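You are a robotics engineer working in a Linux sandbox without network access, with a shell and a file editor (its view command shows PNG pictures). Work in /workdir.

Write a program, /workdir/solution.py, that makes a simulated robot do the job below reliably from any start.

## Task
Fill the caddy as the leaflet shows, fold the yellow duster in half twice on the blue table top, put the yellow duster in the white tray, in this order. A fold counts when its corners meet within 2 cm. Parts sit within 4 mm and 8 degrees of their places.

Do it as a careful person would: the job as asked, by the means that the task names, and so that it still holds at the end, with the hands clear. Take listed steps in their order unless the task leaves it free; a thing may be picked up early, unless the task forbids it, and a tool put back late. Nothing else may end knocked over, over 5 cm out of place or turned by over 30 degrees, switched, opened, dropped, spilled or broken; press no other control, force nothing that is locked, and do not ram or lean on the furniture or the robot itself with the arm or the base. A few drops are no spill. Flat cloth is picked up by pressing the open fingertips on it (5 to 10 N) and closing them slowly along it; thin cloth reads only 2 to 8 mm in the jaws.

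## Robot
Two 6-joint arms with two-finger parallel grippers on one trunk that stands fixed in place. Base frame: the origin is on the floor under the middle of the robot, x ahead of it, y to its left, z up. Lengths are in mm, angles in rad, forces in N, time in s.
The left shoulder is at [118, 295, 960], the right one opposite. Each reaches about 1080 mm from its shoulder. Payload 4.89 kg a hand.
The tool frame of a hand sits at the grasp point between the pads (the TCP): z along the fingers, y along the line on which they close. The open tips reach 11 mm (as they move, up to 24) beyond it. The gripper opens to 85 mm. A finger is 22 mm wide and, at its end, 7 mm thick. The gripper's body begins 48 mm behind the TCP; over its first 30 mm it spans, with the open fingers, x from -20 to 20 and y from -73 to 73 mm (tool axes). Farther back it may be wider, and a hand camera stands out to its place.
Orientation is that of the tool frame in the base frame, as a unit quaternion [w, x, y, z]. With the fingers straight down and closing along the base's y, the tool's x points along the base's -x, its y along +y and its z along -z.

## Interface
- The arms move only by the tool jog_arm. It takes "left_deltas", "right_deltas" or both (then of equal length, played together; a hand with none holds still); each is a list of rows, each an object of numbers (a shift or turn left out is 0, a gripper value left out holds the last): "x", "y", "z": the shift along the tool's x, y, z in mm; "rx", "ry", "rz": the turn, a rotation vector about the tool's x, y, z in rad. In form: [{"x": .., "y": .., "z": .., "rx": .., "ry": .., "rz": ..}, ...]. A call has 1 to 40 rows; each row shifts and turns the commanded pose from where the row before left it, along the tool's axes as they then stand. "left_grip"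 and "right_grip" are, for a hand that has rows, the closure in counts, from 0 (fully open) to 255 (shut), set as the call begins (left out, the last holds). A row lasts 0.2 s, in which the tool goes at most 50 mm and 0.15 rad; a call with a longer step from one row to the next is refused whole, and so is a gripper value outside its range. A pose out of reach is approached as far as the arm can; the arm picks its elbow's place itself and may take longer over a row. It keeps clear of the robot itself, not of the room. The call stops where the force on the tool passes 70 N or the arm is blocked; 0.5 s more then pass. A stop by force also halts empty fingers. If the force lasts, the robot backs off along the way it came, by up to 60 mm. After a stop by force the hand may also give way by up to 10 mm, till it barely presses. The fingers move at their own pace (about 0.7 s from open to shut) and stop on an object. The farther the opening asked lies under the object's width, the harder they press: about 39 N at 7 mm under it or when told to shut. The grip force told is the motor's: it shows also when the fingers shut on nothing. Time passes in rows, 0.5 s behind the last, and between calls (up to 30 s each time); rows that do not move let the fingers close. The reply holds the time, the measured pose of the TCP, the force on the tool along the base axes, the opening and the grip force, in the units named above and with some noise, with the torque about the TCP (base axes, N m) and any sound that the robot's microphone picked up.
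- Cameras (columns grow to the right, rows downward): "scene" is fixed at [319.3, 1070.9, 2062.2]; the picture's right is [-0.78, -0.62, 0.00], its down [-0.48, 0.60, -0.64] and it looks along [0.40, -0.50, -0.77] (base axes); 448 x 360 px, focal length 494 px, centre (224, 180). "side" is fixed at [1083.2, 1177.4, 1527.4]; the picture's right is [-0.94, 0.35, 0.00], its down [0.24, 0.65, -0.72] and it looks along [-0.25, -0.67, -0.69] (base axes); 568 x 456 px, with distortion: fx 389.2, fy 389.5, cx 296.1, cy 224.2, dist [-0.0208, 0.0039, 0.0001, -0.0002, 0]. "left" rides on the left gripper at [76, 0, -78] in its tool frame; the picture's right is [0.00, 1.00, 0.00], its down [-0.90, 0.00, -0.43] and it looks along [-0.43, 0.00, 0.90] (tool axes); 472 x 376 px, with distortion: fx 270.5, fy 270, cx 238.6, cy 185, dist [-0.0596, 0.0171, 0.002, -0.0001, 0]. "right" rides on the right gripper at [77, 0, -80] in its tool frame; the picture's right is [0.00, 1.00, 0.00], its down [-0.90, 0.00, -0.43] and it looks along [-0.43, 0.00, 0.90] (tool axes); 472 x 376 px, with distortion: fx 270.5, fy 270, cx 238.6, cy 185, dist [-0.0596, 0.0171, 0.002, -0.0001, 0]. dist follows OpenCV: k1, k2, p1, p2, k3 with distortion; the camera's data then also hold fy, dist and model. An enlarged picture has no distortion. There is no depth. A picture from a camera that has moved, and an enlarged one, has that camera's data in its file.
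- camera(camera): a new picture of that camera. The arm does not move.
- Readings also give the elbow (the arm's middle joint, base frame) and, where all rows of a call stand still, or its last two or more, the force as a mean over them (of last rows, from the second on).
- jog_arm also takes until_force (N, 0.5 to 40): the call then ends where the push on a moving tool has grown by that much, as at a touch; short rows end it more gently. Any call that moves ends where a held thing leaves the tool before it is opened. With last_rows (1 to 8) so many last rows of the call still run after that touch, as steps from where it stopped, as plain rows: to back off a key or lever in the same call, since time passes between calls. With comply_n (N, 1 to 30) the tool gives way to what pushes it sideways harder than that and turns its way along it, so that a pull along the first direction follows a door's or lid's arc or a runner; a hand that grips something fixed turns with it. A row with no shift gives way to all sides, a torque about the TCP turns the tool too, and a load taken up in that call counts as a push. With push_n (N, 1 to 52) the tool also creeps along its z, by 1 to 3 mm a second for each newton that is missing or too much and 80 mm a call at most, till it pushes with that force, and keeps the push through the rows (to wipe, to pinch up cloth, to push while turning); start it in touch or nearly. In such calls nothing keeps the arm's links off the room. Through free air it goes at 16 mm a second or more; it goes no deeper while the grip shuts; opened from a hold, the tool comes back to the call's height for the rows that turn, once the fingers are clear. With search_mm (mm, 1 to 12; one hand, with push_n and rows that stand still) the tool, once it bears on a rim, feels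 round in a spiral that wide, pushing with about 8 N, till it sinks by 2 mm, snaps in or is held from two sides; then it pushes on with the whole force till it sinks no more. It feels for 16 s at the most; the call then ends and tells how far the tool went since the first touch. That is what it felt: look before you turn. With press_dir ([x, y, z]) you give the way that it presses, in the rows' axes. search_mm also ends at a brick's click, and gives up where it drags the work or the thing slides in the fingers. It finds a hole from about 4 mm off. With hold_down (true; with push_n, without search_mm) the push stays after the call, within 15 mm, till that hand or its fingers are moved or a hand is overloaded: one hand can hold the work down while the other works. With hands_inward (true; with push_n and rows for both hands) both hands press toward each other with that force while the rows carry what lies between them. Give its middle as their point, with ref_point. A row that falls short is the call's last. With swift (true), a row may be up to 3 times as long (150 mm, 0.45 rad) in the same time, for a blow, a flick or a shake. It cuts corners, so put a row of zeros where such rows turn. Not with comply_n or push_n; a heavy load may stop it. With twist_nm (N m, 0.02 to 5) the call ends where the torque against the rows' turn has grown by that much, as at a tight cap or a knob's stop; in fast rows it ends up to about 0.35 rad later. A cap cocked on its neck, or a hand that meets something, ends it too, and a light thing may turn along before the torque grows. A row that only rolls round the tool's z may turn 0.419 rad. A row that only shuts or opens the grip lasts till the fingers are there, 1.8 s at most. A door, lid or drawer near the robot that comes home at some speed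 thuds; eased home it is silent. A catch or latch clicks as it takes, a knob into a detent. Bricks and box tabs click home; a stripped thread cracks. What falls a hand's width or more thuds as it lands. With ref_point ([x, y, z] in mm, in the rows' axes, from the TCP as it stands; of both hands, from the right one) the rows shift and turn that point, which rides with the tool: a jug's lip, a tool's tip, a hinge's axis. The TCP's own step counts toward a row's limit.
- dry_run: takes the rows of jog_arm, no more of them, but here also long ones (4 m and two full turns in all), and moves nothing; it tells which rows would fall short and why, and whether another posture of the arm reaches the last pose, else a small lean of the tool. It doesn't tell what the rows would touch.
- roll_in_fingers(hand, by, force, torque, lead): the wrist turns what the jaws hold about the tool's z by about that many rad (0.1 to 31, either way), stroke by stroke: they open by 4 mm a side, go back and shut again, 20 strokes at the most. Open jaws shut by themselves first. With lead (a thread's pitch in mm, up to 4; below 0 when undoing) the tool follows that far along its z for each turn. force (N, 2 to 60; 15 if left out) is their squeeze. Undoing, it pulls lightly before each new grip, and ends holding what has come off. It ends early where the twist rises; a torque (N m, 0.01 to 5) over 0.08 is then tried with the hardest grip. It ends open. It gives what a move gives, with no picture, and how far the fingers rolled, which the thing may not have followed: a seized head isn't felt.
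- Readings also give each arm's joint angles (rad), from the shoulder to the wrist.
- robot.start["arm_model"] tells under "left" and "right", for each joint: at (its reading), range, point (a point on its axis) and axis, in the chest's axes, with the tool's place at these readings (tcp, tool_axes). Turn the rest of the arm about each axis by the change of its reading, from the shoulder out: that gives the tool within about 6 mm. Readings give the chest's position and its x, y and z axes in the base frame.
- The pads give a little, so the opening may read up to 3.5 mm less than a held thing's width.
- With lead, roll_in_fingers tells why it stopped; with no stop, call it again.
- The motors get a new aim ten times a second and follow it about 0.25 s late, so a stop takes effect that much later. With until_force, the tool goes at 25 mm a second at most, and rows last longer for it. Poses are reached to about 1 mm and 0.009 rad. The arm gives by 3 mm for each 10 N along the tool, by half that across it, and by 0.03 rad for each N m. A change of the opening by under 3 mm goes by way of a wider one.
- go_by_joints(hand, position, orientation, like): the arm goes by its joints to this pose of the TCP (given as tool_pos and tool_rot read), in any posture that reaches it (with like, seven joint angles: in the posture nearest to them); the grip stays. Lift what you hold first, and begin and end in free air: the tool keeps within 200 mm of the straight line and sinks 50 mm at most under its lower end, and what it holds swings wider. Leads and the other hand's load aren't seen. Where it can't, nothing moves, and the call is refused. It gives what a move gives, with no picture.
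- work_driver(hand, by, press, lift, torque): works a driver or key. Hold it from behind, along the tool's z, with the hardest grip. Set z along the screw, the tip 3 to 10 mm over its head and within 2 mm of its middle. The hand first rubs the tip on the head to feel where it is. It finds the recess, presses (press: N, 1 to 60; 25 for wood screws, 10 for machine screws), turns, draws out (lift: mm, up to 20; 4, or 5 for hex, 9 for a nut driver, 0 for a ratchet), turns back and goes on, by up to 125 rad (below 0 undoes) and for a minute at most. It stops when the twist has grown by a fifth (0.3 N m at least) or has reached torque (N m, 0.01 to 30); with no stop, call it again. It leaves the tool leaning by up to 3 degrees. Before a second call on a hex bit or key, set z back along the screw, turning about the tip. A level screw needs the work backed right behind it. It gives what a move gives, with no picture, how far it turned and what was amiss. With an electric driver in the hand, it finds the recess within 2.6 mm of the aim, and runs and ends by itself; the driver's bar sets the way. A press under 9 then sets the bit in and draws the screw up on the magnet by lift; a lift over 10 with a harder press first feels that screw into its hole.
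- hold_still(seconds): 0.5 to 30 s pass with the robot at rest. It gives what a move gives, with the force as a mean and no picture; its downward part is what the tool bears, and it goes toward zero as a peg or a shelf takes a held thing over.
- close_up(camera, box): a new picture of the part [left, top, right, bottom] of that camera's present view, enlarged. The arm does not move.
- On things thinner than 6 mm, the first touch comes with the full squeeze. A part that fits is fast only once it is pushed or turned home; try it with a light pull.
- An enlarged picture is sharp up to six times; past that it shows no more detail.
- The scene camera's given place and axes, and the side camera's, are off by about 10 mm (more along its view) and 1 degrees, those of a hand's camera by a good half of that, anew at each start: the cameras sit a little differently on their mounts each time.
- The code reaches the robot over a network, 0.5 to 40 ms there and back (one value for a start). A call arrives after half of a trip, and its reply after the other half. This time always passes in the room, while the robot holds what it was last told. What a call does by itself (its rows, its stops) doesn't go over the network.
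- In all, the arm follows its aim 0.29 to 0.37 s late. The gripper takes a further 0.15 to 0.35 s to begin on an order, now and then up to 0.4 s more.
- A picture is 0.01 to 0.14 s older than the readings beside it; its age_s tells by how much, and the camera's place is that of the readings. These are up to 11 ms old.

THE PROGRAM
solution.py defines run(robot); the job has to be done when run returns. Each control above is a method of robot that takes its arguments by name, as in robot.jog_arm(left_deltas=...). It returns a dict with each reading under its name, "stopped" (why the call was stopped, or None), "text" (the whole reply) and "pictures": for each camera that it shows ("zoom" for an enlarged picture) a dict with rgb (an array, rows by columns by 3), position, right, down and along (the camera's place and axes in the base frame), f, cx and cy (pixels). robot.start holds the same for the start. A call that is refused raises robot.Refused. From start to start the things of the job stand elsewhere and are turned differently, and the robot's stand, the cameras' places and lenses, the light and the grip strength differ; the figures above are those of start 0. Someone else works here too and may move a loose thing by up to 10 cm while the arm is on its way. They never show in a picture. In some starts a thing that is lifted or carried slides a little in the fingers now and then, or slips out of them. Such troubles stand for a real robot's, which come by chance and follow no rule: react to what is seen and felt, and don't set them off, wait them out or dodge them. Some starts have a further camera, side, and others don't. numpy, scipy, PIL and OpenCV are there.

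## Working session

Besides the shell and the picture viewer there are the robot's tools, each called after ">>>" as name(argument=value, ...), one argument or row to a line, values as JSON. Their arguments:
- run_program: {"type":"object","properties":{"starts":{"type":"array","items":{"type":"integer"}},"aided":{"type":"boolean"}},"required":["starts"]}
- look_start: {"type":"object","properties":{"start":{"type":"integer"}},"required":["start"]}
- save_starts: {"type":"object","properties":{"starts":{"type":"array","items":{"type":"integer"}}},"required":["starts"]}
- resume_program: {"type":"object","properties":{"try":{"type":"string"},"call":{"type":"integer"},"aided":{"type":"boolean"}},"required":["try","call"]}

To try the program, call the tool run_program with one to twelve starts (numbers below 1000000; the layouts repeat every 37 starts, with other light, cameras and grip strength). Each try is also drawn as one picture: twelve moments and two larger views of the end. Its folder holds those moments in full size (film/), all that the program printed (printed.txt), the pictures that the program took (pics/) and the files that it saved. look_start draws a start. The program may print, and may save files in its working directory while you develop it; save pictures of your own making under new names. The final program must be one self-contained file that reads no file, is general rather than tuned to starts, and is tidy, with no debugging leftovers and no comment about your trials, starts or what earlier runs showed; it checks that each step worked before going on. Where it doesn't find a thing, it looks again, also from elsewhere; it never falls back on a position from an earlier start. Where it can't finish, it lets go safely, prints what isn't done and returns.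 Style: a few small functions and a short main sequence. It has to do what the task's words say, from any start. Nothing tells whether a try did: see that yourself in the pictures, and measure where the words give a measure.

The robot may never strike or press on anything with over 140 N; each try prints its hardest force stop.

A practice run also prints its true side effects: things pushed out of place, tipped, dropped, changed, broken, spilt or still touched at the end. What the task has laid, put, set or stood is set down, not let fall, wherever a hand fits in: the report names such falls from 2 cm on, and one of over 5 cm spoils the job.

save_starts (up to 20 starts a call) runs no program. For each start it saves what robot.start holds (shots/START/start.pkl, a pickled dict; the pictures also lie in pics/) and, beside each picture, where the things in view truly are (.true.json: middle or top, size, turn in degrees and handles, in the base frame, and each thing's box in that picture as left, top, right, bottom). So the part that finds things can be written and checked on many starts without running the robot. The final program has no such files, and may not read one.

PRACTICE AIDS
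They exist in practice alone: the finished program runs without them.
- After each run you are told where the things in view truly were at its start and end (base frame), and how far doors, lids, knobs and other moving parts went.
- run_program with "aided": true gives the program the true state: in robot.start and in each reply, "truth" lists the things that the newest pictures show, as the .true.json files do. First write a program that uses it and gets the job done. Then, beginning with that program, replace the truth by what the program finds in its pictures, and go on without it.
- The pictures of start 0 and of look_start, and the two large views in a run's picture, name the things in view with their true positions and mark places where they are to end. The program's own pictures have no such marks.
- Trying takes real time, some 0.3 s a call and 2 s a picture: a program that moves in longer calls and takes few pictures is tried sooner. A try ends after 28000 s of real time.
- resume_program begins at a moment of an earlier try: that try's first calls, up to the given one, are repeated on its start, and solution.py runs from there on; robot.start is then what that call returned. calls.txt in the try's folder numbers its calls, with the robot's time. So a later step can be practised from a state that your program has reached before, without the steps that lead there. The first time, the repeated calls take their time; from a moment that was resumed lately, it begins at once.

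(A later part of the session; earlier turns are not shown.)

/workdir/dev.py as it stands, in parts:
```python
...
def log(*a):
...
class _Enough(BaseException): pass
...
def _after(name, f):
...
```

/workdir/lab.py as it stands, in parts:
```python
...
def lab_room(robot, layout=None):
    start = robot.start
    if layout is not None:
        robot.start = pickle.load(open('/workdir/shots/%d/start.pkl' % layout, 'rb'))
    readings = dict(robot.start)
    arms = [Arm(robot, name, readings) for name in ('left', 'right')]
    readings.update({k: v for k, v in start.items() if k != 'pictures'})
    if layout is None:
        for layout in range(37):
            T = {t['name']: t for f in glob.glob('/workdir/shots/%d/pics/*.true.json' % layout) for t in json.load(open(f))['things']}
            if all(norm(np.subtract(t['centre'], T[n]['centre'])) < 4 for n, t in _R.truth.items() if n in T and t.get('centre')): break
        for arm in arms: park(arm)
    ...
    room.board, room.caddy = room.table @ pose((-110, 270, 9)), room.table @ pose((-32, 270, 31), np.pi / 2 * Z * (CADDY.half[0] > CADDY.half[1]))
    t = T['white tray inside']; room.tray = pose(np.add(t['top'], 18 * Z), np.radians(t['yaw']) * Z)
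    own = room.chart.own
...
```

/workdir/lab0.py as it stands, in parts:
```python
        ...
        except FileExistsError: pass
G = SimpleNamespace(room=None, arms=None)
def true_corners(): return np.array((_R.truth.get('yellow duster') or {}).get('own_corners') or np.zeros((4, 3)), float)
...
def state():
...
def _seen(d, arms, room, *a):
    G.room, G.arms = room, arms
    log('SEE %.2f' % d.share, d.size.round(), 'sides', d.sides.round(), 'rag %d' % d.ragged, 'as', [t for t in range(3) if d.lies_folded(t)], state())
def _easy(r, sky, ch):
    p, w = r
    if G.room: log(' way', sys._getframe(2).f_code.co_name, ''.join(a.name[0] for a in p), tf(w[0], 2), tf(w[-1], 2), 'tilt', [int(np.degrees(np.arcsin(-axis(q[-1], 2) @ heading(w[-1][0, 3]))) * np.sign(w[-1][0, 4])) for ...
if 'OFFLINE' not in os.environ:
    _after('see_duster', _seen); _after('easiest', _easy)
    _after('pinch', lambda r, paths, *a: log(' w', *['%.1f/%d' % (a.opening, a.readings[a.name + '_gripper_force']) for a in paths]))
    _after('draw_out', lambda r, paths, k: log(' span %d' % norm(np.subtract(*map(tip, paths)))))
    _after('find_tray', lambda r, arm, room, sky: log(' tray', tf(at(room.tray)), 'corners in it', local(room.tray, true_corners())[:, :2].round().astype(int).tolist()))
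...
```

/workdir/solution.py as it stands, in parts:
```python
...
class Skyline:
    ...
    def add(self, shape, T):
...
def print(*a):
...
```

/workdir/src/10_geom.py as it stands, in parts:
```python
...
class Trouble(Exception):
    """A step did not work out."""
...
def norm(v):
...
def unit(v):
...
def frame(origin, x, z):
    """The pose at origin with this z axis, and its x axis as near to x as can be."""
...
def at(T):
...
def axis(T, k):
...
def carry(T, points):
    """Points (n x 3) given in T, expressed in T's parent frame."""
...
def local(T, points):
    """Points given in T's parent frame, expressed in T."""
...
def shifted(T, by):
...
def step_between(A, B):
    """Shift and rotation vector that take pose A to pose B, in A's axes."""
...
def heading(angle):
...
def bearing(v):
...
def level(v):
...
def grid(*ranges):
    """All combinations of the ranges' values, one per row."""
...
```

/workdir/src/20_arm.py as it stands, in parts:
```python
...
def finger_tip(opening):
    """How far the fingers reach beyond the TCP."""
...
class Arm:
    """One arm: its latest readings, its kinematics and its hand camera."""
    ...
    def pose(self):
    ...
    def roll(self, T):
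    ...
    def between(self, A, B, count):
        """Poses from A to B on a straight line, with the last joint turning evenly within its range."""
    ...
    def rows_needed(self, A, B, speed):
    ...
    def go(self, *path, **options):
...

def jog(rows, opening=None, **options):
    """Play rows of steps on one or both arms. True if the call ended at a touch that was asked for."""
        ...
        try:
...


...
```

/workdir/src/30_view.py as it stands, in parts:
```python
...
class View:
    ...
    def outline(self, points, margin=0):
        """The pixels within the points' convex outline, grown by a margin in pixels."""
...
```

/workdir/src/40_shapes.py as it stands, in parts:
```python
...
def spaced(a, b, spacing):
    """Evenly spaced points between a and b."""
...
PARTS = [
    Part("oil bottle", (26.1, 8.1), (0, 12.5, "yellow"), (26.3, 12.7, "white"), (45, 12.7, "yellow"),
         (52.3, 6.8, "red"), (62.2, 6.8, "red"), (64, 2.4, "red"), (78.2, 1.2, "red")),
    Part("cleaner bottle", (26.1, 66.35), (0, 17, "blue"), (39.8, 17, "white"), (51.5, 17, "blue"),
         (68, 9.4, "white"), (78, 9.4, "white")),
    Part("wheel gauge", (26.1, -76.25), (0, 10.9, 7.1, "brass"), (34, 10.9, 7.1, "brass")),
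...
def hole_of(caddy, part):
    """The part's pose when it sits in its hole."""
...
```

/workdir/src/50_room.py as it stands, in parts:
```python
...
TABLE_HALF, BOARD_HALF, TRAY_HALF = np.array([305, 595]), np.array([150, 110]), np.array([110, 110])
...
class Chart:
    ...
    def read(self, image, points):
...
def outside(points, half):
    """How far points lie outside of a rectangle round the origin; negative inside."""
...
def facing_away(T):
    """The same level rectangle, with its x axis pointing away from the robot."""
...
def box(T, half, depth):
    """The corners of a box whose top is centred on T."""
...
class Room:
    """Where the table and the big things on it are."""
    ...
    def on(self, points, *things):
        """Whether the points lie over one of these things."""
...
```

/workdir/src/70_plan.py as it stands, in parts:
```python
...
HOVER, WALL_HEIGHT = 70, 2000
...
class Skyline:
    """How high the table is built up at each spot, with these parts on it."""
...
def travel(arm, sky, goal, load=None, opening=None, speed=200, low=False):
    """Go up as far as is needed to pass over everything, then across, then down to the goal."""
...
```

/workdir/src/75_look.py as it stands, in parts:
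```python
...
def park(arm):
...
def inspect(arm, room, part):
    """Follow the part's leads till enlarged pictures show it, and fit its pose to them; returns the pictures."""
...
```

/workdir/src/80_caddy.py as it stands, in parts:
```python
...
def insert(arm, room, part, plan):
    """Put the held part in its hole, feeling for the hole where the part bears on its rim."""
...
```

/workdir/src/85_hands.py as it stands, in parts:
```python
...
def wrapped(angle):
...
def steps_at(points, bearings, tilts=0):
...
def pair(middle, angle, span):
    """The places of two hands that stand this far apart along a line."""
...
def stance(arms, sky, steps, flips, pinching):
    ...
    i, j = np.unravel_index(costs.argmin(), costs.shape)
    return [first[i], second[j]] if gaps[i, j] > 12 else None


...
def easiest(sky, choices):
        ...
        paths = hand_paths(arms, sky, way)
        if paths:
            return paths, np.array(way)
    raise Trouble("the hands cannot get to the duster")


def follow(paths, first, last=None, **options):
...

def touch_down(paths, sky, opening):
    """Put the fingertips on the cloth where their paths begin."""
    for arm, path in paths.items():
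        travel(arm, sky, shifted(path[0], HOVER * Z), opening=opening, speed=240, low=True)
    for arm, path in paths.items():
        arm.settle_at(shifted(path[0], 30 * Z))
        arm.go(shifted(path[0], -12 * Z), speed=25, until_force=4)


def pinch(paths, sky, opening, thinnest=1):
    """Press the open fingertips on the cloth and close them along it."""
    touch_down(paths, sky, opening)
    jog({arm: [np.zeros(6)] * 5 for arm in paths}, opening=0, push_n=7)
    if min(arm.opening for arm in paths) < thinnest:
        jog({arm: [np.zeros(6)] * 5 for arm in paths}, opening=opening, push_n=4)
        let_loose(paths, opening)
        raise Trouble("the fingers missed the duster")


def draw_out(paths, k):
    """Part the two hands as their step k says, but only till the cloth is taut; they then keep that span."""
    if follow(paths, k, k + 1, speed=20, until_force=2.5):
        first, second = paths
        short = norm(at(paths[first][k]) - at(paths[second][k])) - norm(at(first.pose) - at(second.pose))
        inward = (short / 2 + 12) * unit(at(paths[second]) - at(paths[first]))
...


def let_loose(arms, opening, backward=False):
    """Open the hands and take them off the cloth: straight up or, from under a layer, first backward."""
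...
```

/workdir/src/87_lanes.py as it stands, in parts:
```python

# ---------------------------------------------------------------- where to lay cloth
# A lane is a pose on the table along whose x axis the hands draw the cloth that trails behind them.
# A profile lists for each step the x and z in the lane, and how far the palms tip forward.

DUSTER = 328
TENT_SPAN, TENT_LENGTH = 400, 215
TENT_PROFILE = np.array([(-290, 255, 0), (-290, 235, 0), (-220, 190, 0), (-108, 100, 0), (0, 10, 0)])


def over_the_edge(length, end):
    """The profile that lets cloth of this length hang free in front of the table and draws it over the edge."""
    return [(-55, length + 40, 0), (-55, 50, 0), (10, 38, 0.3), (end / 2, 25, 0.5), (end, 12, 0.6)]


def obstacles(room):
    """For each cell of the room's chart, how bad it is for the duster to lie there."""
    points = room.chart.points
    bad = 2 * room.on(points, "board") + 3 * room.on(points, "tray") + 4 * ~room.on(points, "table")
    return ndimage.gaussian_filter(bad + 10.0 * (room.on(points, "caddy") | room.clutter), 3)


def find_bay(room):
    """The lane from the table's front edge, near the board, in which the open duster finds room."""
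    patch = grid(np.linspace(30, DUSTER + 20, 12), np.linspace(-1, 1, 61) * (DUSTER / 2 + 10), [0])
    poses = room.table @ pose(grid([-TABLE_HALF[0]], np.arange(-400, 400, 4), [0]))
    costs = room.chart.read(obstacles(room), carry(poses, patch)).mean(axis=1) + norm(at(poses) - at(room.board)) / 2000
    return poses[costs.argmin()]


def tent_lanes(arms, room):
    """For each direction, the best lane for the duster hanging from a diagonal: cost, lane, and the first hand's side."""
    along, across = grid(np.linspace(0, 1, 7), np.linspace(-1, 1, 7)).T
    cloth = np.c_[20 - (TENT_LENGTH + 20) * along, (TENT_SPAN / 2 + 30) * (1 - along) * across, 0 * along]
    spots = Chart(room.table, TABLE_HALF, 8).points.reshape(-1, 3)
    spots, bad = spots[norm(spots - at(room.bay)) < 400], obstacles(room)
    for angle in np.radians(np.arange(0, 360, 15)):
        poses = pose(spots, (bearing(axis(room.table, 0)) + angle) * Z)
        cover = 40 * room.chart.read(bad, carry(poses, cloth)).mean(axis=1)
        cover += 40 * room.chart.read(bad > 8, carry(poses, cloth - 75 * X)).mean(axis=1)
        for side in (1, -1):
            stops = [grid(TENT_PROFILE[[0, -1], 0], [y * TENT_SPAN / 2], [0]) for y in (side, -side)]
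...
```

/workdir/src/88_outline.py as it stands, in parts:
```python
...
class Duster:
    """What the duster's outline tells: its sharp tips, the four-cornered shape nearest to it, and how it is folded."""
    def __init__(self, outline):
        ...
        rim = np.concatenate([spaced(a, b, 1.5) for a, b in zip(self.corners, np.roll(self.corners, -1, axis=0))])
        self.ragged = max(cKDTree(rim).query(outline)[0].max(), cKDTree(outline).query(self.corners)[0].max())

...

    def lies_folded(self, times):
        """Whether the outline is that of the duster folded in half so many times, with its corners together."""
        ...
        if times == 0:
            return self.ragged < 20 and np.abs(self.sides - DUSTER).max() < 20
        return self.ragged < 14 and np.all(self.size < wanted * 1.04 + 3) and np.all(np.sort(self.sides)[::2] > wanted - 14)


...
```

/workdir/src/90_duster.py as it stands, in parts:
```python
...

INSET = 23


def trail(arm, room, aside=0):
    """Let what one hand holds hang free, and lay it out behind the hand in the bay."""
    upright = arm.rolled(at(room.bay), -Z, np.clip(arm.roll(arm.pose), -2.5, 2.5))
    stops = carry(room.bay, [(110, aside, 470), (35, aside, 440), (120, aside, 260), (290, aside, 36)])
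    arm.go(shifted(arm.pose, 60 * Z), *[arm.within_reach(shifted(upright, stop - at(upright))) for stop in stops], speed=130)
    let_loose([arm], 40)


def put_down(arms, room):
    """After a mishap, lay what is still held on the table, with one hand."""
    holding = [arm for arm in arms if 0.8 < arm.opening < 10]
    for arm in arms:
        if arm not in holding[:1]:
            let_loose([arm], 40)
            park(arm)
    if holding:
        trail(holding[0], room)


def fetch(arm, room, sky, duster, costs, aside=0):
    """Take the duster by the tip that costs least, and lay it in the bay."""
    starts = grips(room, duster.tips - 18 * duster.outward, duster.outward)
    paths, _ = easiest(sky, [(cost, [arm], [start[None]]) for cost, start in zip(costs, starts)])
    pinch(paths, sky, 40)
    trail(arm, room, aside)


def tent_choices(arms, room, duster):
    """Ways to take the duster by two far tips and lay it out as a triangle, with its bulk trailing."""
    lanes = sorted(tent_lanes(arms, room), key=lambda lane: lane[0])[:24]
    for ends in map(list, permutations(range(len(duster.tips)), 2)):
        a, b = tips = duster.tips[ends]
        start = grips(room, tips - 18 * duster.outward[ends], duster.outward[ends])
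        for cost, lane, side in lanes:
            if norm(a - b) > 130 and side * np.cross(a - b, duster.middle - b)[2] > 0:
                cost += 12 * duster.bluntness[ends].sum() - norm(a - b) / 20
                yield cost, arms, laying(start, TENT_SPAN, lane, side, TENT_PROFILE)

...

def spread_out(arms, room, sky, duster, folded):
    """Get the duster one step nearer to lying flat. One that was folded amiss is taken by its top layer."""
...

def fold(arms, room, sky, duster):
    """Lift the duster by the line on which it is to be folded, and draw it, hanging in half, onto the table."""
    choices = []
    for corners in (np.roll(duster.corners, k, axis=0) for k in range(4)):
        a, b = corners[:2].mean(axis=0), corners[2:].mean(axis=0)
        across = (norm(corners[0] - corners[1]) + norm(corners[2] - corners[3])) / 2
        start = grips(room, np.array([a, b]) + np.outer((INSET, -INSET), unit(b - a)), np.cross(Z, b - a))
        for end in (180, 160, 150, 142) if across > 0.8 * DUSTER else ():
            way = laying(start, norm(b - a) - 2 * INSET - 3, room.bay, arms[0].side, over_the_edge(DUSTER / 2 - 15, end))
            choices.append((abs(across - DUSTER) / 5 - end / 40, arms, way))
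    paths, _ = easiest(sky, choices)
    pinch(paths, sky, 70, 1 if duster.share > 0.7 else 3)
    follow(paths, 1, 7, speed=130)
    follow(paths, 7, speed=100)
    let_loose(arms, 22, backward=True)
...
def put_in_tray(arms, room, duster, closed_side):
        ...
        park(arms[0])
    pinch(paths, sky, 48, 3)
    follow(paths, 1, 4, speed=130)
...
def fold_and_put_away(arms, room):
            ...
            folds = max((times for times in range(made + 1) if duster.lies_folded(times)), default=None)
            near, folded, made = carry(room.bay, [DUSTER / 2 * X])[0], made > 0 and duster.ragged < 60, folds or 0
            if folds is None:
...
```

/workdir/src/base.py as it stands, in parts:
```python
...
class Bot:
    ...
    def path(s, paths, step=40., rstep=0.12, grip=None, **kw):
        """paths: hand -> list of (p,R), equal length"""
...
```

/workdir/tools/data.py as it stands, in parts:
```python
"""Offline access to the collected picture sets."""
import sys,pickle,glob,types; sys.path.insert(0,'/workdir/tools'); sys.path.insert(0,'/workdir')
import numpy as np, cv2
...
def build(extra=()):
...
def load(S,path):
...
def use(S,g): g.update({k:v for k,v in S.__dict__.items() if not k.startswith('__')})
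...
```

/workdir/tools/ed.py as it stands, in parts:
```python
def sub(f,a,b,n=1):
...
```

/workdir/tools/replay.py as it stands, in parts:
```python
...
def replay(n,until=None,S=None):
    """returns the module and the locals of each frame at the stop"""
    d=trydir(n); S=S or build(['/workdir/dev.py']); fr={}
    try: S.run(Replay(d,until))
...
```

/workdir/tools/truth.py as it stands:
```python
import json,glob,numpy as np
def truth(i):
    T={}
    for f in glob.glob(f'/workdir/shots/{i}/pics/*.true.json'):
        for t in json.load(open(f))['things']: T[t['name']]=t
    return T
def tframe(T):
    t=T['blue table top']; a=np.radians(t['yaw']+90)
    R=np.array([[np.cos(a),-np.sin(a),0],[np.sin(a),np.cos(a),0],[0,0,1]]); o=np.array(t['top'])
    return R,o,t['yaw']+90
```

```bash
cd /workdir; tail -30 runs/020_start28/solution.py | cut -c1-220; python3 - <<'E'
import pickle
P=pickle.load(open('runs/020_start28/probe.pkl','rb'))
print(type(P),len(P))
seen=set()
for p in P:
    s=str(p)
    import re
    k=re.sub(r'[-\d.e ]+','#',s)[-260:]
    if k not in seen: seen.add(k); print(s[-900:]); print()
    if len(seen)>5: break
E
```

```text
    except _Enough: pass
    except Exception:
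        log(traceback.format_exc()[-900:])
        if _offline(robot): raise
    log('end, cpu', time.process_time()); _L.close(); _R.f and _R.f.close()

def _run(robot):
    readings = dict(robot.start)
    arms = [Arm(robot, name, readings) for name in ("left", "right")]
    for a in arms: park(a)
    t = _R.truth['blue table top']; T = facing_away(pose(t['top'], np.radians(t['yaw'] + 90) * Z))
    rng = np.random.default_rng(int(t['top'][0])); out = []
    while len(out) < 260:
        mid = np.array([rng.uniform(-260, 0), rng.uniform(-150, 100), rng.choice([10, 10, 120, 220, 340])]); span = rng.uniform(110, 330)
        a = rng.uniform(-1.3, 1.3) + bearing(local(T, arms[0].shoulder) - local(T, arms[1].shoulder)); P = []
        for arm, s in zip(arms, (1, -1)):
            r = heading(np.float64(a + (s < 0) * np.pi + rng.choice([0, 0, np.pi]) + rng.normal(0, 0.3)))
            f = -Z + rng.uniform(-0.6, 0.3) * s * heading(np.float64(a)) + rng.uniform(-0.9, 0.9) * rng.integers(2) * np.cross(Z, r)
            P.append(T @ frame(mid + s * span / 2 * heading(np.float64(a)), r, f) @ pose(-24 * Z))
        if not all(arm.reaches(p) for arm, p in zip(arms, P)): continue
        far = [shifted(p, s * 170 * unit(at(P[0]) - at(P[1]))) for p, s in zip(P, (0.3, -0.3))]
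        call = {}
        for arm, p in zip(arms, P):
            low = shifted(arm.pose, (at(p) - at(arm.pose))[2] * Z)
            path = [arm.pose, low, *arm.between(low, p, 6)]
            call[arm.name + '_deltas'] = [dict(zip(("x", "y", "z", "rx", "ry", "rz"), map(float, step_between(A, B)))) for A, B in zip(path, path[1:])]
        try: r = robot.robot.dry_run(**call)
        except robot.Refused as e: r = {'text': 'refused ' + str(e)}
        out.append((P, {k: v for k, v in r.items() if k not in ('truth', 'pictures')}))
    pickle.dump((T, out), open('probe.pkl', 'wb'))
<class 'tuple'> 2
[[ 7.07106781e-01  7.07106781e-01  0.00000000e+00  7.64000000e+02]
 [-7.07106781e-01  7.07106781e-01  0.00000000e+00 -4.81000000e+02]
 [ 0.00000000e+00  0.00000000e+00  1.00000000e+00  7.40000000e+02]
 [ 0.00000000e+00  0.00000000e+00  0.00000000e+00  1.00000000e+00]]

00,  0.00000000e+00,
         1.00000000e+00]])], {'stopped': None, 'text': 'every row is in reach', 'every row is in reach': ''}), ([array([[-9.16590709e-01,  3.83357261e-01, -1.13572367e-01,
         5.15558831e+02],
       [ 3.45368161e-01,  6.16013608e-01, -7.07988749e-01,
        -3.69000143e+02],
       [-2.01450504e-01, -6.88160188e-01, -6.97031742e-01,
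         9.76728762e+02],
       [ 0.00000000e+00,  0.00000000e+00,  0.00000000e+00,
         1.00000000e+00]]), array([[-6.05334837e-01,  7.93098395e-01,  6.75623484e-02,
         6.43797999e+02],
       [ 7.81034732e-01,  5.75466128e-01,  2.42535529e-01,
        -5.43223963e+02],
       [ 1.53474696e-01,  1.99583745e-01, -9.67787087e-01,
         9.83226890e+02],
       [ 0.00000000e+00,  0.00000000e+00,  0.00000000e+00,
         1.00000000e+00]])], {'stopped': None, 'text': 'every row is in reach', 'every row is in reach': ''})]
```

```bash
cd /workdir; python3 - <<'E'
import pickle,re,collections
c=collections.Counter(); ex={}
for d in ('28','15'):
    T,out=pickle.load(open('runs/020_start%s/probe.pkl'%d,'rb'))
    for P,r in out:
        k=re.sub(r'[-\d.]+','#',r['text'])[:70]; c[k]+=1; ex[k]=r
for k,n in c.most_common(6): print(n,str(ex[k])[:700]);print()
E
```

```text
499 {'stopped': None, 'text': 'every row is in reach', 'every row is in reach': ''}

17 {'stopped': None, 'text': 'left hand would fall short: row 7 (row 7: the arm would meet the other arm; short by 11.0 mm and 0.052 rad; another posture of the arm reaches the last pose)\nright hand would fall short: row 7 (row 7: the arm would meet the other arm; short by 27.0 mm and 0.0 rad; another posture of the arm reaches the last pose)', 'left hand would fall short': 'row 7 (row 7: the arm would meet the other arm; short by 11.0 mm and 0.052 rad; another posture of the arm reaches the last pose)', 'right hand would fall short': 'row 7 (row 7: the arm would meet the other arm; short by 27.0 mm and 0.0 rad; another posture of the arm reaches the last pose)'}

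2 {'stopped': None, 'text': "right hand would fall short: row 7 (row 7: the arm would meet the robot's body; short by 5.0 mm and 0.576 rad; no clear posture reaches the last pose from here; it does with the tool turned by [0.244, -0.035, 0.105] rad about the base axes)", 'right hand would fall short': "row 7 (row 7: the arm would meet the robot's body; short by 5.0 mm and 0.576 rad; no clear posture reaches the last pose from here; it does with the tool turned by [0.244, -0.035, 0.105] rad about the base axes)"}

2 {'stopped': None, 'text': 'right hand would fall short: row 7 (row 7: the arm would meet the other arm; short by 104.0 mm and 0.105 rad; another posture of the arm reaches the last pose)', 'right hand would fall short': 'row 7 (row 7: the arm would meet the other arm; short by 104.0 mm and 0.105 rad; another posture of the arm reaches the last pose)'}
```

```bash
cd /workdir; mkdir -p old/v032 && cp src/8[578]*.py src/90*.py lab0.py old/v032/
python3 - <<'E'
import sys; sys.path.insert(0,'tools')
from ed import *
import inspect, ed; print(inspect.getsource(ed))
E
cat src/30_view.py | sed -n 1,113p | grep -n "def \|class " ; cat src/99_main.py; sed -n 1,60p src/50_room.py
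```

```text
def sub(f,a,b,n=1):
    f='/workdir/'+f; s=open(f).read(); assert a in s,(f,a); open(f,'w').write(s.replace(a,b) if n==0 else s.replace(a,b,n))
def between(f,a,b,new):
    f='/workdir/'+f; s=open(f).read(); i=s.index(a); j=s.index(b,i+1) if b else len(s); open(f,'w').write(s[:i]+new+s[j:])

18:class View:
21:    def __init__(self, picture, arm=None, in_the_way=()):
38:    def sort_colours(self):
51:    def camera(self):
54:    def project(self, points):
60:    def on_plane(self, pixels, height):
65:    def pixel_size(self, point):
68:    def outline(self, points, margin=0):
75:    def without(self, solids):
83:def sample(image, pixels):
91:def snap(arm, target=None, width=None):
106:def sight_pose(eye, target, yaw):


def run(robot):
    readings = dict(robot.start)
    arms = [Arm(robot, name, readings) for name in ("left", "right")]
    table = find_table(robot, arms)
    main, helper = sorted(arms, key=lambda arm: norm(arm.shoulder - at(table)))
    park(helper)
    room = explore(main, table)
    fill_caddy(main, room)
# ---------------------------------------------------------------- the table and the big things on it

TABLE_HEIGHT = 740
TABLE_HALF, BOARD_HALF, TRAY_HALF = np.array([305, 595]), np.array([150, 110]), np.array([110, 110])
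BOARD_HEIGHT, TRAY_HEIGHT = 9, 22


class Chart:
    """Square cells on a level rectangle round a pose."""

    def __init__(self, T, half, cell):
        self.pose, self.cell, self.count = T, cell, np.ceil(np.divide(half, cell)).astype(int)
        self.shape = tuple(2 * self.count + 1)
        self.own = grid(*(cell * np.arange(-n, n + 1) for n in self.count), [0]).reshape(self.shape + (3,))
        self.points = carry(T, self.own)

    def read(self, image, points):
        return sample(image, (local(self.pose, points)[..., :2] / self.cell + self.count)[..., ::-1])

    def share(self, views, image_of):
        """For each cell, the mean of the views' images there, and the number of views that see it."""
        total = seen = 0
        for view in views:
            pixels = view.project(self.points)
            total, seen = total + sample(image_of(view) * view.clear, pixels), seen + sample(view.clear, pixels)
        return total / np.maximum(seen, 0.01), seen

    def best_match(self, evidence, pattern, radius, yaws):
        """The pose at which a pattern, a function of points in its own frame, agrees best with the evidence."""
        patch = Chart(np.eye(4), (radius, radius), self.cell).own
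        found = []
        for yaw in yaws:
            kernel = pattern(local(pose(turn=yaw * Z), patch)).astype(np.float32)
            match = cv2.filter2D(np.float32(evidence), -1, kernel / np.abs(kernel).sum(), borderType=cv2.BORDER_CONSTANT)
            found.append((match.max(), yaw, np.unravel_index(match.argmax(), match.shape)))
        quality, yaw, cell = max(found)
        return self.pose @ pose(self.own[cell], yaw * Z), quality


def outside(points, half):
    """How far points lie outside of a rectangle round the origin; negative inside."""
    return np.max(np.abs(points[..., :2]) - half, axis=-1)


def find_rectangle(views, colour, half, chart):
    """The pose of a rectangle of this colour on the chart, and how well it matches."""
    def pattern(points):
        distance = outside(points, half) / chart.cell
        return np.interp(distance, (-0.5, 0.5, 4, 5), (1, -0.5, -0.5, 0))

    share, _ = chart.share(views, lambda view: view.shows[colour])
    return chart.best_match(share, pattern, norm(half) + 5 * chart.cell, np.radians(np.arange(-90, 90, 2)))


def locate(views, colour, half, chart):
    """The pose of a level rectangle of this colour, fitted to its edges."""
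    T, match = find_rectangle(views, colour, half, chart)
    if match < 0.2:
        raise Trouble(f"no {colour} rectangle was found")
    outline = Shape((0, *half, colour), (0.01, *half, colour))
```

```bash
cd /workdir; python3 - <<'E'
import sys; sys.path.insert(0,'tools')
from ed import *
# ---- arm: split out the call building so that dry runs share it
between('src/20_arm.py','def jog(rows','zzzz' if 0 else None,'''def as_deltas(rows, first=0):
    """Up to 40 rows of each arm, in the form that the robot takes."""
    return {arm.name + "_deltas": [dict(zip(("x", "y", "z", "rx", "ry", "rz"), map(float, step)))
                                   for step in steps[first:first + 40]] for arm, steps in rows.items()}


def jog(rows, opening=None, **options):
    """Play rows of steps on one or both arms. True if the call ended at a touch that was asked for."""
    first = next(iter(rows))
    for start in range(0, len(rows[first]), 40):
        grips = {arm.name + "_grip": int(np.clip(255 - 3 * opening, 0, 255)) for arm in rows} if opening is not None else {}
        try:
            first.readings.update(first.robot.jog_arm(**as_deltas(rows, start), **(grips if start == 0 else {}), **options))
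        except first.robot.Refused as refusal:
            raise Trouble(f"a move was refused: {refusal}")
        stop = first.readings["stopped"]
        if stop and "as much as was asked" not in stop and ("search_mm" not in options or "left the tool" in stop):
            raise Trouble(f"a move {stop}")
        if stop:
            return True
    return False


def rows_along(paths, speed=None):
    """Rows that take one or both arms through equally many poses in step: at this speed, or else three to a pose."""
    trail = {arm: [arm.pose] for arm in paths}
    for goals in zip(*paths.values()):
        count = max(arm.rows_needed(trail[arm][-1], goal, speed) for arm, goal in zip(paths, goals)) if speed else 3
        for arm, goal in zip(paths, goals):
            trail[arm] += list(arm.between(trail[arm][-1], goal, count))
    return {arm: [step_between(A, B) for A, B in zip(poses, poses[1:])] for arm, poses in trail.items()}


def move(paths, speed=200, **options):
    rows = rows_along(paths, speed)
    if "until_force" not in options:
        rows = {arm: r + [np.zeros(6)] for arm, r in rows.items()}
    touched = jog(rows, **options)
    if not touched and any(norm(at(arm.pose) - at(path[-1])) > 20 for arm, path in paths.items()):
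        raise Trouble("a move fell short")
    return touched


def can_move(paths):
    """Whether the robot's own dry run finds the paths free."""
    robot = next(iter(paths)).robot
    try:
        return "fall short" not in robot.dry_run(**as_deltas(rows_along(paths)))["text"]
    except robot.Refused:
        return False
''')
sub('src/85_hands.py','''        if paths:
            return paths''','''        if paths and can_move({arm: [shifted(path[0], HOVER * Z), *path] for arm, path in paths.items()}):
            return paths''')
sub('src/85_hands.py','gaps[i, j] > 12 else','gaps[i, j] > 20 else')
between('src/85_hands.py','def touch_down','def draw_out','''def touch_down(paths, sky, opening):
    """Put the fingertips on the cloth where their paths begin."""
    for arm, path in paths.items():
        travel(arm, sky, shifted(path[0], HOVER * Z), opening=opening, speed=240, low=True)
    for _ in range(2):
        move({arm: [shifted(path[0], 28 * Z)] for arm, path in paths.items()})
    for arm, path in paths.items():
        arm.go(shifted(path[0], -12 * Z), speed=25, until_force=4)


def pinch(paths, sky, opening, thickness, force=7):
    """Press the open fingertips on the cloth, close them along it, and check on a short lift how much they hold."""
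    touch_down(paths, sky, opening)
    jog({arm: [np.zeros(6)] * 6 for arm in paths}, opening=0, push_n=force)
    move({arm: [shifted(arm.pose, 12 * Z)] for arm in paths}, speed=60, opening=0)
    if not all(thickness[0] < arm.opening < thickness[1] for arm in paths):
        held = [arm.opening for arm in paths]
        follow(paths, 0, 1, speed=40, until_force=3)
        jog({arm: [np.zeros(6)] * 5 for arm in paths}, opening=opening, push_n=4)
        let_loose(paths, opening)
        raise Trouble(f"the fingers took {held} mm of the duster")


''')
open('src/87_lanes.py','w').write('''

# ---------------------------------------------------------------- where to lay cloth
# A lane is a pose on the table along whose x axis the hands draw the cloth that trails behind them.
# A profile lists for each step the x and z in the lane, and how far the palms tip forward.

DUSTER = 328
FROM_A_CORNER = [(-220, 460, 0), (-90, 395, 0), (45, 295, 0), (165, 155, 0), (222, 10, 0)]
FROM_THE_DIAGONAL = [(-290, 255, 0), (-290, 235, 0), (-220, 190, 0), (-108, 100, 0), (0, 10, 0)]


def over_the_edge(length, end):
    """The profile that lets cloth of this length hang free in front of the table and draws it over the edge."""
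    return [(-55, length + 40, 0), (-55, 50, 0), (10, 38, 0.3), (end / 2, 25, 0.5), (end, 12, 0.6)]


def find_bay(room):
    """The lane from the table's front edge, near the board, in which the open duster finds room."""
    points = room.chart.points
    bad = 2 * room.on(points, "board") + 3 * room.on(points, "tray") + 4 * ~room.on(points, "table")
    bad = ndimage.gaussian_filter(bad + 10.0 * (room.on(points, "caddy") | room.clutter), 3)
    patch = grid(np.linspace(30, DUSTER + 20, 12), np.linspace(-1, 1, 61) * (DUSTER / 2 + 10), [0])
    poses = room.table @ pose(grid([-TABLE_HALF[0]], np.arange(-400, 400, 4), [0]))
    costs = room.chart.read(bad, carry(poses, patch)).mean(axis=1) + norm(at(poses) - at(room.board)) / 2000
    return poses[costs.argmin()]


def diagonal(room, side):
    """The lane through the middle of the bay that heads for its far corner on this side."""
    return room.bay @ pose((DUSTER / 2 + 22) * X, side * np.pi / 4 * Z)


def stops_of(lane, profile):
    return carry(lane, np.insert(np.array(profile)[:, :2], 1, 0, axis=1))


def trailing(start, lane):
    """The two ways on which one hand lifts the cloth by a corner, turns that corner ahead and lays it out behind."""
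    stops, turn = stops_of(lane, FROM_A_CORNER), wrapped(bearing(axis(lane, 1)) - start[0, 3])
    lift = [start, np.c_[start[:, :2], stops[0, 2] - 100, start[:, 3:]]]
    return [lift + [steps_at(stop[None], start[:, 3] + by) for stop in stops] for by in (turn, turn - 2 * np.pi * np.sign(turn))]


def laying(start, span, lane, side, profile):
    """The way on which two hands lift the cloth, part to this span, turn square to the lane and follow the profile."""
    middle, line = start[:, :3].mean(axis=0), bearing(start[0, :3] - start[1, :3])
    stops, turn = stops_of(lane, profile), wrapped(bearing(side * axis(lane, 1)) - line)
    across = start[:, 3] + wrapped(2 * (line - start[:, 3]) + np.pi) / 2
    top = np.r_[middle[:2], stops[0, 2]]
    way = [start + (0, 0, rise, 0, 0) for rise in (0, 60, top[2] - middle[2])]
    way += [steps_at(pair(top + t * (stops[0] - top), line + t * turn, span), across + t * turn) for t in (0, 0.5)]
    forward = heading(across + turn) @ axis(lane, 0)
    return way + [steps_at(pair(stop, line + turn, span), across + turn, tilt * forward)
                  for stop, (_, _, tilt) in zip(stops, profile)]


def arching(start, hinge):
    """The way on which one hand carries a layer of cloth over the fold that passes through this point."""
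    ahead, reach = heading(start[0, 3]), norm(hinge - start[0, :3]) - 16
    return [start] + [steps_at((hinge + (10 + 0.85 * reach * np.sin(angle)) * Z - reach * np.cos(angle) * ahead)[None],
                               start[:, 3], 0.5 * max(-np.cos(angle), 0)) for angle in np.arange(1, 8) * np.pi / 7]
''')
sub('src/88_outline.py','''    def lies_folded(self''','''    def triangle(self):
        """If the duster lies folded on its diagonal: the middle of that fold, and the apex across from it."""
        hull = self.outline[cv2.convexHull(np.float32(self.outline[:, :2]), returnPoints=False)[:, 0]]
        a, b = max(permutations(hull, 2), key=lambda ends: norm(ends[0] - ends[1]))
        along, up = local(frame((a + b) / 2, a - b, Z), self.outline).T[:2]
        up *= np.sign(up.mean())
        hinge, apex = (self.outline[np.argmin(np.abs(along) + 1000 * side)] for side in (up > up.mean(), up < up.mean()))
        if norm(a - b) > 390 and 0.42 < self.share < 0.6 and up.min() > -35 and norm(apex - hinge) > 175:
            return hinge, apex

    def lies_folded(self''')
sub('src/88_outline.py','return self.ragged < 20 and np.abs(self.sides - DUSTER).max() < 20','return self.ragged < FLAT_RAG and np.abs(self.sides - DUSTER).max() < 22')
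sub('src/88_outline.py','''        self.ragged = max(cKDTree(rim).query(outline)[0].max(), cKDTree(outline).query(self.corners)[0].max())''','''        self.cuts = cKDTree(outline).query(self.corners)[0]
        self.ragged = max(cKDTree(rim).query(outline)[0].max(), self.cuts.max())''')
between('src/90_duster.py','INSET = 23','def fold(','''INSET = 23
ONE_LAYER, SEVERAL_LAYERS, ANY_LAYERS = (1, 3.1), (3, 15), (1, 15)
BITE, CORNER_OPENING, APEX_BITE, APEX_OPENING, APEX_FORCE, FLAT_RAG, APART = 24, 32, 40, 30, 5, 55, 345


def corner_grips(room, duster, tips):
    """Steps that pinch into the cloth a ridge that runs out to each of these tips."""
    return grips(room, duster.tips[tips] - BITE * duster.outward[tips], np.cross(Z, duster.outward[tips]))


def put_down(arms, room, sky):
    """After a mishap, lay what is still held on the table, with one hand."""
    holding = [arm for arm in arms if 0.8 < arm.opening < 15][:1]
    for arm in arms:
        if arm not in holding:
            let_loose([arm], 40)
            park(arm)
    for arm in holding:
        start = steps_at(carry(arm.pose, [finger_tip(0) * Z]) + 30 * Z, bearing(axis(arm.pose, 1)))
        paths, _ = easiest(sky, [(0, [arm], way) for way in trailing(start, diagonal(room, arms[0].side))])
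        follow(paths, 1, speed=150)
        let_loose([arm], 40)


def fetch(arm, room, sky, duster):
    """Take the duster by its crispest tip, and lay it out along the bay's diagonal."""
    choices = [(5 * bluntness + cost, [arm], way) for k, bluntness in enumerate(duster.bluntness)
               for cost, way in enumerate(trailing(corner_grips(room, duster, [k]), diagonal(room, arm.side)))]
    paths, _ = easiest(sky, choices)
    pinch(paths, sky, CORNER_OPENING, ANY_LAYERS)
    follow(paths, 1, 3, speed=170)
    follow(paths, 3, speed=130)
    let_loose([arm], CORNER_OPENING)


def opposite_tips(duster):
    """Pairs of tips that lie too far apart to be anything but opposite corners."""
    return [list(ends) for ends in permutations(range(len(duster.tips)), 2) if norm(np.subtract(*duster.tips[list(ends)])) > APART]


def lay_as_triangle(arms, room, sky, duster):
    """Lift the duster by two opposite corners, and lay it down folded on that diagonal."""
    side, span = arms[0].side, np.sqrt(2) * DUSTER - 2 * BITE - 10
    paths, _ = easiest(sky, [(12 * duster.bluntness[ends].sum() - norm(np.subtract(*duster.tips[ends])) / 20, arms,
                              laying(corner_grips(room, duster, ends), span, diagonal(room, -side), side, FROM_THE_DIAGONAL))
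                             for ends in opposite_tips(duster)])
    pinch(paths, sky, CORNER_OPENING, ANY_LAYERS)
    follow(paths, 1, 3, speed=150)
    draw_out(paths, 3)
    follow(paths, 4, speed=120)
    let_loose(arms, CORNER_OPENING)


def open_triangle(arm, room, sky, hinge, apex):
    """Take the triangle's top layer near the apex, and carry it over the fold."""
    inward = level(hinge - apex)
    paths, _ = easiest(sky, [(0, [arm], arching(grips(room, (apex + APEX_BITE * inward)[None], inward), hinge))])
    pinch(paths, sky, APEX_OPENING, ONE_LAYER, APEX_FORCE)
    follow(paths, 1, speed=110)
    let_loose([arm], APEX_OPENING, backward=True)


def spread_out(arms, room, sky, duster):
    """Get the duster one step nearer to lying flat."""
    if duster.triangle():
        open_triangle(arms[0], room, sky, *duster.triangle())
    elif opposite_tips(duster):
        lay_as_triangle(arms, room, sky, duster)
    else:
        fetch(arms[0], room, sky, duster)


''')
between('src/90_duster.py','    choices = []\n    for corners in','    follow(paths, 1, 7','''    choices = []
    for corners, cuts in ((np.roll(duster.corners, k, axis=0), np.roll(duster.cuts, k)) for k in range(4)):
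        a, b = corners[:2].mean(axis=0), corners[2:].mean(axis=0)
        across = (norm(corners[0] - corners[1]) + norm(corners[2] - corners[3])) / 2
        on_top = arms[0].side * np.cross(a - b, corners - b)[:, 2] > 0
        start = grips(room, np.array([a, b]) + np.outer((INSET, -INSET), unit(b - a)), np.cross(Z, b - a))
        for end in (180, 160, 150, 142) if across > 0.8 * DUSTER else ():
            way = laying(start, norm(b - a) - 2 * INSET - 3, room.bay, arms[0].side, over_the_edge(DUSTER / 2 - 15, end))
            choices.append((abs(across - DUSTER) / 5 + cuts[on_top].max() / 5 - end / 40, arms, way))
    paths, _ = easiest(sky, choices)
    pinch(paths, sky, 70, ANY_LAYERS if duster.share > 0.7 else SEVERAL_LAYERS)
''')
sub('src/90_duster.py','pinch(paths, sky, 48, 3)','pinch(paths, sky, 48, SEVERAL_LAYERS)')
sub('src/90_duster.py','''near, folded, made = carry(room.bay, [DUSTER / 2 * X])[0], made > 0 and duster.ragged < 60, folds or 0''','''near, made = carry(room.bay, [DUSTER / 2 * X])[0], folds or 0''')
sub('src/90_duster.py','spread_out(arms, room, sky, duster, folded)','spread_out(arms, room, sky, duster)')
sub('src/90_duster.py','put_down(arms, room)\n    print','put_down(arms, room, sky)\n    print')
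# ---- lab
sub('lab0.py',"""log(' w', *['%.1f/%d' % (a.opening, a.readings[a.name + '_gripper_force']) for a in paths]))""","""(log(' w', *['%.1f/%d' % (a.opening, a.readings[a.name + '_gripper_force']) for a in paths])))""")
sub('lab0.py',"""'tilt', [int(np.degrees(np.arcsin(-axis(q[-1], 2) @ heading(w[-1][0, 3]))) * np.sign(w[-1][0, 4])) for q in p.values()], 'A' if w[-1][0, 4] > 0 else 'B')""","""'lean', [[int(np.degrees(np.arccos(min(1, -q[k][2, 2])))) for k in (0, -1)] for q in p.values()])""")
sub('lab0.py',"""if d.lies_folded(t)], state())""","""if d.lies_folded(t)], 'tri' if d.triangle() else '', state())
    G.rounds += 1
    if G.rounds >= G.most: raise _Enough()""")
sub('lab0.py',"G = SimpleNamespace(room=None, arms=None)","G = SimpleNamespace(room=None, arms=None, rounds=0, most=7)")
sub('lab0.py',"    _after('draw_out'","    _after('can_move', lambda r, p: r or log(' dry run says no'))\n    _after('draw_out'")
E
cat > /tmp/t4.py <<'E'
import sys,time; sys.path.insert(0,'/workdir/tools')
from data import *
from truth import truth
S=build(['/workdir/dev.py','/workdir/lab0.py']); use(S,globals())
import builtins; print=builtins.print
for name in ('pinch','follow','let_loose','draw_out','park','touch_down'): setattr(S,name,lambda *a,**k:None)
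S.Arm.go=lambda *a,**k:None; S.can_move=lambda p:True
last={}
e0=S.easiest
def easiest(sky,ch):
    t=time.time(); p,w=e0(sky,ch); last['w']=w; last['p']=p
    last['txt']=last.get('txt','')+' | %s %s>%s %s'%(''.join(a.name[0] for a in p),tf(w[0]),tf(w[-1]),[int(np.degrees(np.arccos(-q[:,2,2].clip(-1,1))).max()) for q in p.values()])
    return p,w
S.easiest=easiest
def poly(P):
    P=carry(room.table,np.c_[np.array(P,float)[:,:2],np.full(len(P),2)])
    if cv2.contourArea(np.float32(P[:,:2]),True)<0: P=P[::-1]
    return Duster(ndimage.gaussian_filter1d(np.concatenate([spaced(a,b,1.1) for a,b in zip(P,np.roll(P,-1,0))]),1,axis=0,mode='wrap'))
H=[(-226,34),(-200,28),(-160,26),(-140,10),(-100,20),(-78,22),(-70,10),(-66,-70),(-78,-80),(-70,-97),(-115,-100),(-180,-135),(-200,-133),(-265,-100),(-268,-85),(-260,-65),(-225,-15),(-236,-10)]
for lay in map(int,sys.argv[1:]) if sys.argv[1:] else range(37):
    st=pickle.load(open(f'shots/{lay}/start.pkl','rb')); T=truth(lay)
    if 'white tray inside' not in T: print(lay,'no tray'); continue
    rd=dict(st); arms=[Arm(types.SimpleNamespace(start=st),n,rd) for n in ('left','right')]
    t=T['blue table top']; room=Room(facing_away(pose(t['top'],np.radians(t['yaw']+90)*Z)))
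    room.board,room.caddy=room.table@pose((-110,270,9)),room.table@pose((-32,270,31))
    t=T['white tray inside']; room.tray=pose(np.add(t['top'],18*Z),np.radians(t['yaw'])*Z); own=room.chart.own
    room.clutter=(outside(own-(175,360,0),(95,150))<0)|(norm(own-(175,-30,0))<100)|(own[...,0]>305)
    arms=sorted(arms,key=lambda a:norm(a.shoulder-at(room.table)))
    tf=lambda p:str(local(room.table,np.asarray(p)[...,:3])[...,:2].round().astype(int).tolist()).replace(' ','').replace('],[',' ').replace('[[','').replace(']]','')
    for p in PARTS: p.pose=hole_of(room.caddy,p)
    room.bay=find_bay(room); sky=Skyline(room,PARTS); y=local(room.table,at(room.bay))[1]; t0=time.time(); last['txt']=''
    def tr(f,*a):
        try: f(*a); return True
        except Trouble as e: last['txt']+=' | FAIL '+f.__name__
    s=arms[0].side; inl=lambda L,P:local(room.table,carry(L,np.c_[np.array(P,float),np.zeros(len(P))]))
    tr(spread_out,arms,room,sky,poly(H))
    tr(spread_out,arms,room,sky,poly(inl(diagonal(room,s),[(240,0),(-120,60),(-190,0),(-120,-60)])))
    tr(spread_out,arms,room,sky,poly(inl(diagonal(room,-s),[(8,225),(8,-225),(-220,0)])))
    tr(fold,arms,room,sky,poly([(-278,y-164),(50,y-164),(50,y+164),(-278,y+164)])); x=local(room.table,last['w'][-1][0,:3])[0]
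    print(lay,arms[0].name[0],'y%d'%y,'%.0fs'%(time.time()-t0),last['txt'])
E
OFFLINE=1 python3 /tmp/t4.py 15 3 22 20 17 28 6 4 0 10
```

```text
15 l y-32 4s  | l -91,-84>38,125 [0] | lr 33,120 -236,-149>24,111 -262,-175 [7, 7] | l -246,95>8,-159 [16] | lr 27,-32 -255,-32>-125,108 -125,-172 [34, 28]/workdir/src/88_outline.py:36: RuntimeWarning: divide by zero encountered in divide
  return crossings / crossings[:, 2:] * (1, 1, self.middle[2])
/workdir/src/88_outline.py:36: RuntimeWarning: invalid value encountered in divide
  return crossings / crossings[:, 2:] * (1, 1, self.middle[2])
Traceback (most recent call last):
  File "/tmp/t4.py", line 37, in <module>
    tr(spread_out,arms,room,sky,poly(inl(diagonal(room,s),[(240,0),(-120,60),(-190,0),(-120,-60)])))
                                ~~~~^^^^^^^^^^^^^^^^^^^^^^^^^^^^^^^^^^^^^^^^^^^^^^^^^^^^^^^^^^^^^^^
  File "/tmp/t4.py", line 18, in poly
    return Duster(ndimage.gaussian_filter1d(np.concatenate([spaced(a,b,1.1) for a,b in zip(P,np.roll(P,-1,0))]),1,axis=0,mode='wrap'))
  File "/workdir/src/88_outline.py", line 19, in __init__
    rim = np.concatenate([spaced(a, b, 1.5) for a, b in zip(self.corners, np.roll(self.corners, -1, axis=0))])
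                          ~~~~~~^^^^^^^^^^^
  File "/workdir/src/40_shapes.py", line 50, in spaced
    count = max(1, round(norm(b - a) / spacing))
                   ~~~~~^^^^^^^^^^^^^^^^^^^^^^^
ValueError: cannot convert float NaN to integer
```

```bash
cd /workdir; python3 - <<'E'
import sys; sys.path.insert(0,'tools')
from ed import *
between('src/88_outline.py','        own, lines = local','    def triangle','''        own, lines = local(T, self.outline) / np.r_[size, 2] * 2, []
        for normal in (-Y, X, Y, -X):
            side = self.outline[own @ normal > 1.3 * np.abs(own @ np.cross(Z, normal)), :2]
            dx, dy, x, y = cv2.fitLine(np.float32(side), cv2.DIST_L1, 0, 0.01, 0.01).ravel() if len(side) > 1 else np.zeros(4)
            lines.append(np.cross((x, y, 1), (x + dx, y + dy, 1.0)))
        crossings = np.cross(np.roll(lines, 1, axis=0), lines)
        if np.abs(crossings[:, 2]).min() < 0.7:
            return box(T, np.divide(size, 2), 0)[[0, 4, 6, 2]]
        return crossings / crossings[:, 2:] * (1, 1, self.middle[2])

''')
E
OFFLINE=1 python3 /tmp/t4.py 15 3 22 20 17 28 6 4 0 10; cat /tmp/p1.py | head -30
```

```text
15 l y-32 3s  | l -91,-84>38,125 [0] | lr 33,120 -236,-149>24,111 -262,-175 [7, 7] | l -246,95>8,-159 [16] | lr 27,-32 -255,-32>-125,108 -125,-172 [34, 28]
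3 l y-24 3s  | l -91,-84>38,133 [7] | lr 33,128 -236,-141>24,119 -262,-167 [7, 0] | l -246,103>8,-151 [14] | lr -114,117 -114,-165>-125,116 -125,-164 [34, 28]
22 l y-32 3s  | l -91,-84>38,125 [14] | lr 33,120 -236,-149>24,111 -262,-175 [23, 0] | l -246,95>8,-159 [23] | lr -114,109 -114,-173>-125,108 -125,-172 [28, 23]
20 l y-24 3s  | l -91,-84>38,133 [7] | lr 33,128 -236,-141>24,119 -262,-167 [16, 7] | l -246,103>8,-151 [14] | lr -114,117 -114,-165>-125,116 -125,-164 [29, 26]
17 r y-31 3s  | r -91,-84>38,-189 [0] | rl 33,-184 -236,85>24,-175 -262,111 [0, 10] | r -246,-159>8,95 [28] | rl 27,-32 -255,-32>-125,-172 -125,108 [34, 29]
28 r y-31 3s  | r -91,-84>38,-189 [0] | rl 33,-184 -236,85>24,-175 -262,111 [0, 10] | r -246,-159>8,95 [25] | rl 27,-32 -255,-32>-125,-172 -125,108 [34, 29]
6 r y-31 3s  | r -91,-84>38,-189 [0] | rl 33,-184 -236,85>24,-175 -262,111 [0, 21] | r -246,-159>8,95 [25] | rl 27,-32 -255,-32>-163,-172 -163,108 [34, 29]
4 r y-31 3s  | r -91,-84>38,-189 [0] | rl 33,-184 -236,85>24,-175 -262,111 [10, 14] | r -246,-159>8,95 [28] | rl 27,-32 -255,-32>-145,-172 -145,108 [34, 22]
0 l y-32 3s  | l -91,-84>38,125 [7] | lr 33,120 -236,-149>24,111 -262,-175 [16, 0] | l -246,95>8,-159 [16] | lr -114,109 -114,-173>-125,108 -125,-172 [29, 22]
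10 l y-32 4s  | l -91,-84>38,125 [0] | lr 33,120 -236,-149>24,111 -262,-175 [7, 7] | l -246,95>8,-159 [16] | lr 27,-32 -255,-32>-125,108 -125,-172 [34, 28]
import sys,time; sys.path.insert(0,'/workdir/tools')
from replay import *
from truth import truth
S=build(); use(S,globals())
def get(name,k):
    d='/workdir/runs/'+name.replace('_','_start'); R=records(d); lay=int(name.split('_')[1])%37
    k=max(j for j in range(min(k+1,len(R))) if R[j][2].get('pictures'))
    rd={}
    for n,kw,r in R[:k+1]: rd.update({a:b for a,b in r.items() if a!='pictures'})
    T=truth(lay); t=T['blue table top']; tab=facing_away(pose(t['top'],np.radians(t['yaw']+90)*Z))
    st=pickle.load(open(f'/workdir/shots/{lay}/start.pkl','rb')); r0=dict(st)
    arms=sorted([Arm(types.SimpleNamespace(start=st),n,r0) for n in ('left','right')],key=lambda a:norm(a.shoulder-at(tab))); r0.update(rd)
    tr=[t for n,kw,r in R[:k+1] for t in r.get('truth') or [] if t['name']=='yellow duster'][-1]
    return View(list(decode(R[k][2])['pictures'].values())[0],arms[0]),tab,np.array(tr['own_corners'],float)
ims=[];L=[]
for a in sys.argv[1:]:
    n,k=a.split(':'); v,tab,C=get(n,int(k))
    chart=Chart(shifted(tab,2*Z),TABLE_HALF+10,1.5); share,seen=chart.share([v],duster_pixels); patch=next(blobs(share>0.5))
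    cells=max(cv2.findContours(np.uint8(patch),cv2.RETR_EXTERNAL,cv2.CHAIN_APPROX_NONE)[0],key=len)[:,0]
    D=Duster(ndimage.gaussian_filter1d(chart.points[cells[:,1],cells[:,0]],1,axis=0,mode='wrap'))
    im=bgr(v)
    for p in v.project(D.outline): im[int(round(p[1]))%im.shape[0],int(round(p[0]))%im.shape[1]]=(255,0,0)
    for p,b in zip(v.project(D.tips),D.bluntness): cv2.circle(im,tuple(p.round().astype(int).tolist()),5,(0,0,255),1); cv2.putText(im,'%.1f'%b,tuple((p+6).astype(int).tolist()),0,0.4,(255,255,255))
    cv2.polylines(im,[v.project(D.corners).round().astype(np.int32)],True,(0,255,0))
    for p in v.project(C): cv2.drawMarker(im,tuple(p.round().astype(int).tolist()),(255,0,255),0,7)
    print(a,'share %.2f'%D.share,D.size.round(),D.sides.round(),'rag %.0f'%D.ragged,[D.lies_folded(t) for t in range(3)],'true',norm(C-np.roll(C,1,0)).round())
    ims.append(im);L.append(a)
mosaic(ims,4,'/workdir/view/a.png',0.9,L)
```

```bash
cd /workdir; sed -i 's/TABLE_HALF+10,1.5)/TABLE_HALF+10,1)/; s/\[D.lies_folded(t) for t in range(3)\]/[t for t in range(3) if D.lies_folded(t)],"tri" if D.triangle() else ""/' /tmp/p1.py; cp /tmp/p1.py tools/outl.py; cp /tmp/t4.py tools/plan_test.py; python3 /tmp/p1.py 032_17:52 032_22:51 032_15:52 032_17:188 032_15:75 032_22:118 032_6:142 032_22:168
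```

```text
032_17:52 share 0.23 [166. 214.] [127. 141. 193. 243.] rag 54 []  true [129.  84. 175.  93.]
032_22:51 share 0.24 [169. 216.] [129. 146. 197. 245.] rag 55 []  true [128.  84. 175.  94.]
032_15:52 share 0.24 [169. 218.] [127. 144. 201. 248.] rag 58 []  true [128.  84. 175.  94.]
032_17:188 share 0.50 [308. 325.] [325. 308. 325. 308.] rag 210 [] tri true [327. 297. 311. 278.]
032_15:75 share 0.47 [236. 401.] [401. 236. 401. 236.] rag 142 []  true [312. 266. 320. 289.]
032_22:118 share 0.29 [206. 207.] [199. 253. 255.  35.] rag 74 []  true [ 92. 218. 243. 128.]
032_6:142 share 0.38 [270. 306.] [306. 270. 306. 270.] rag 184 []  true [263. 295. 312. 301.]
032_22:168 share 0.44 [278. 293.] [278. 293. 278. 293.] rag 173 []  true [193. 259. 270. 247.]
```

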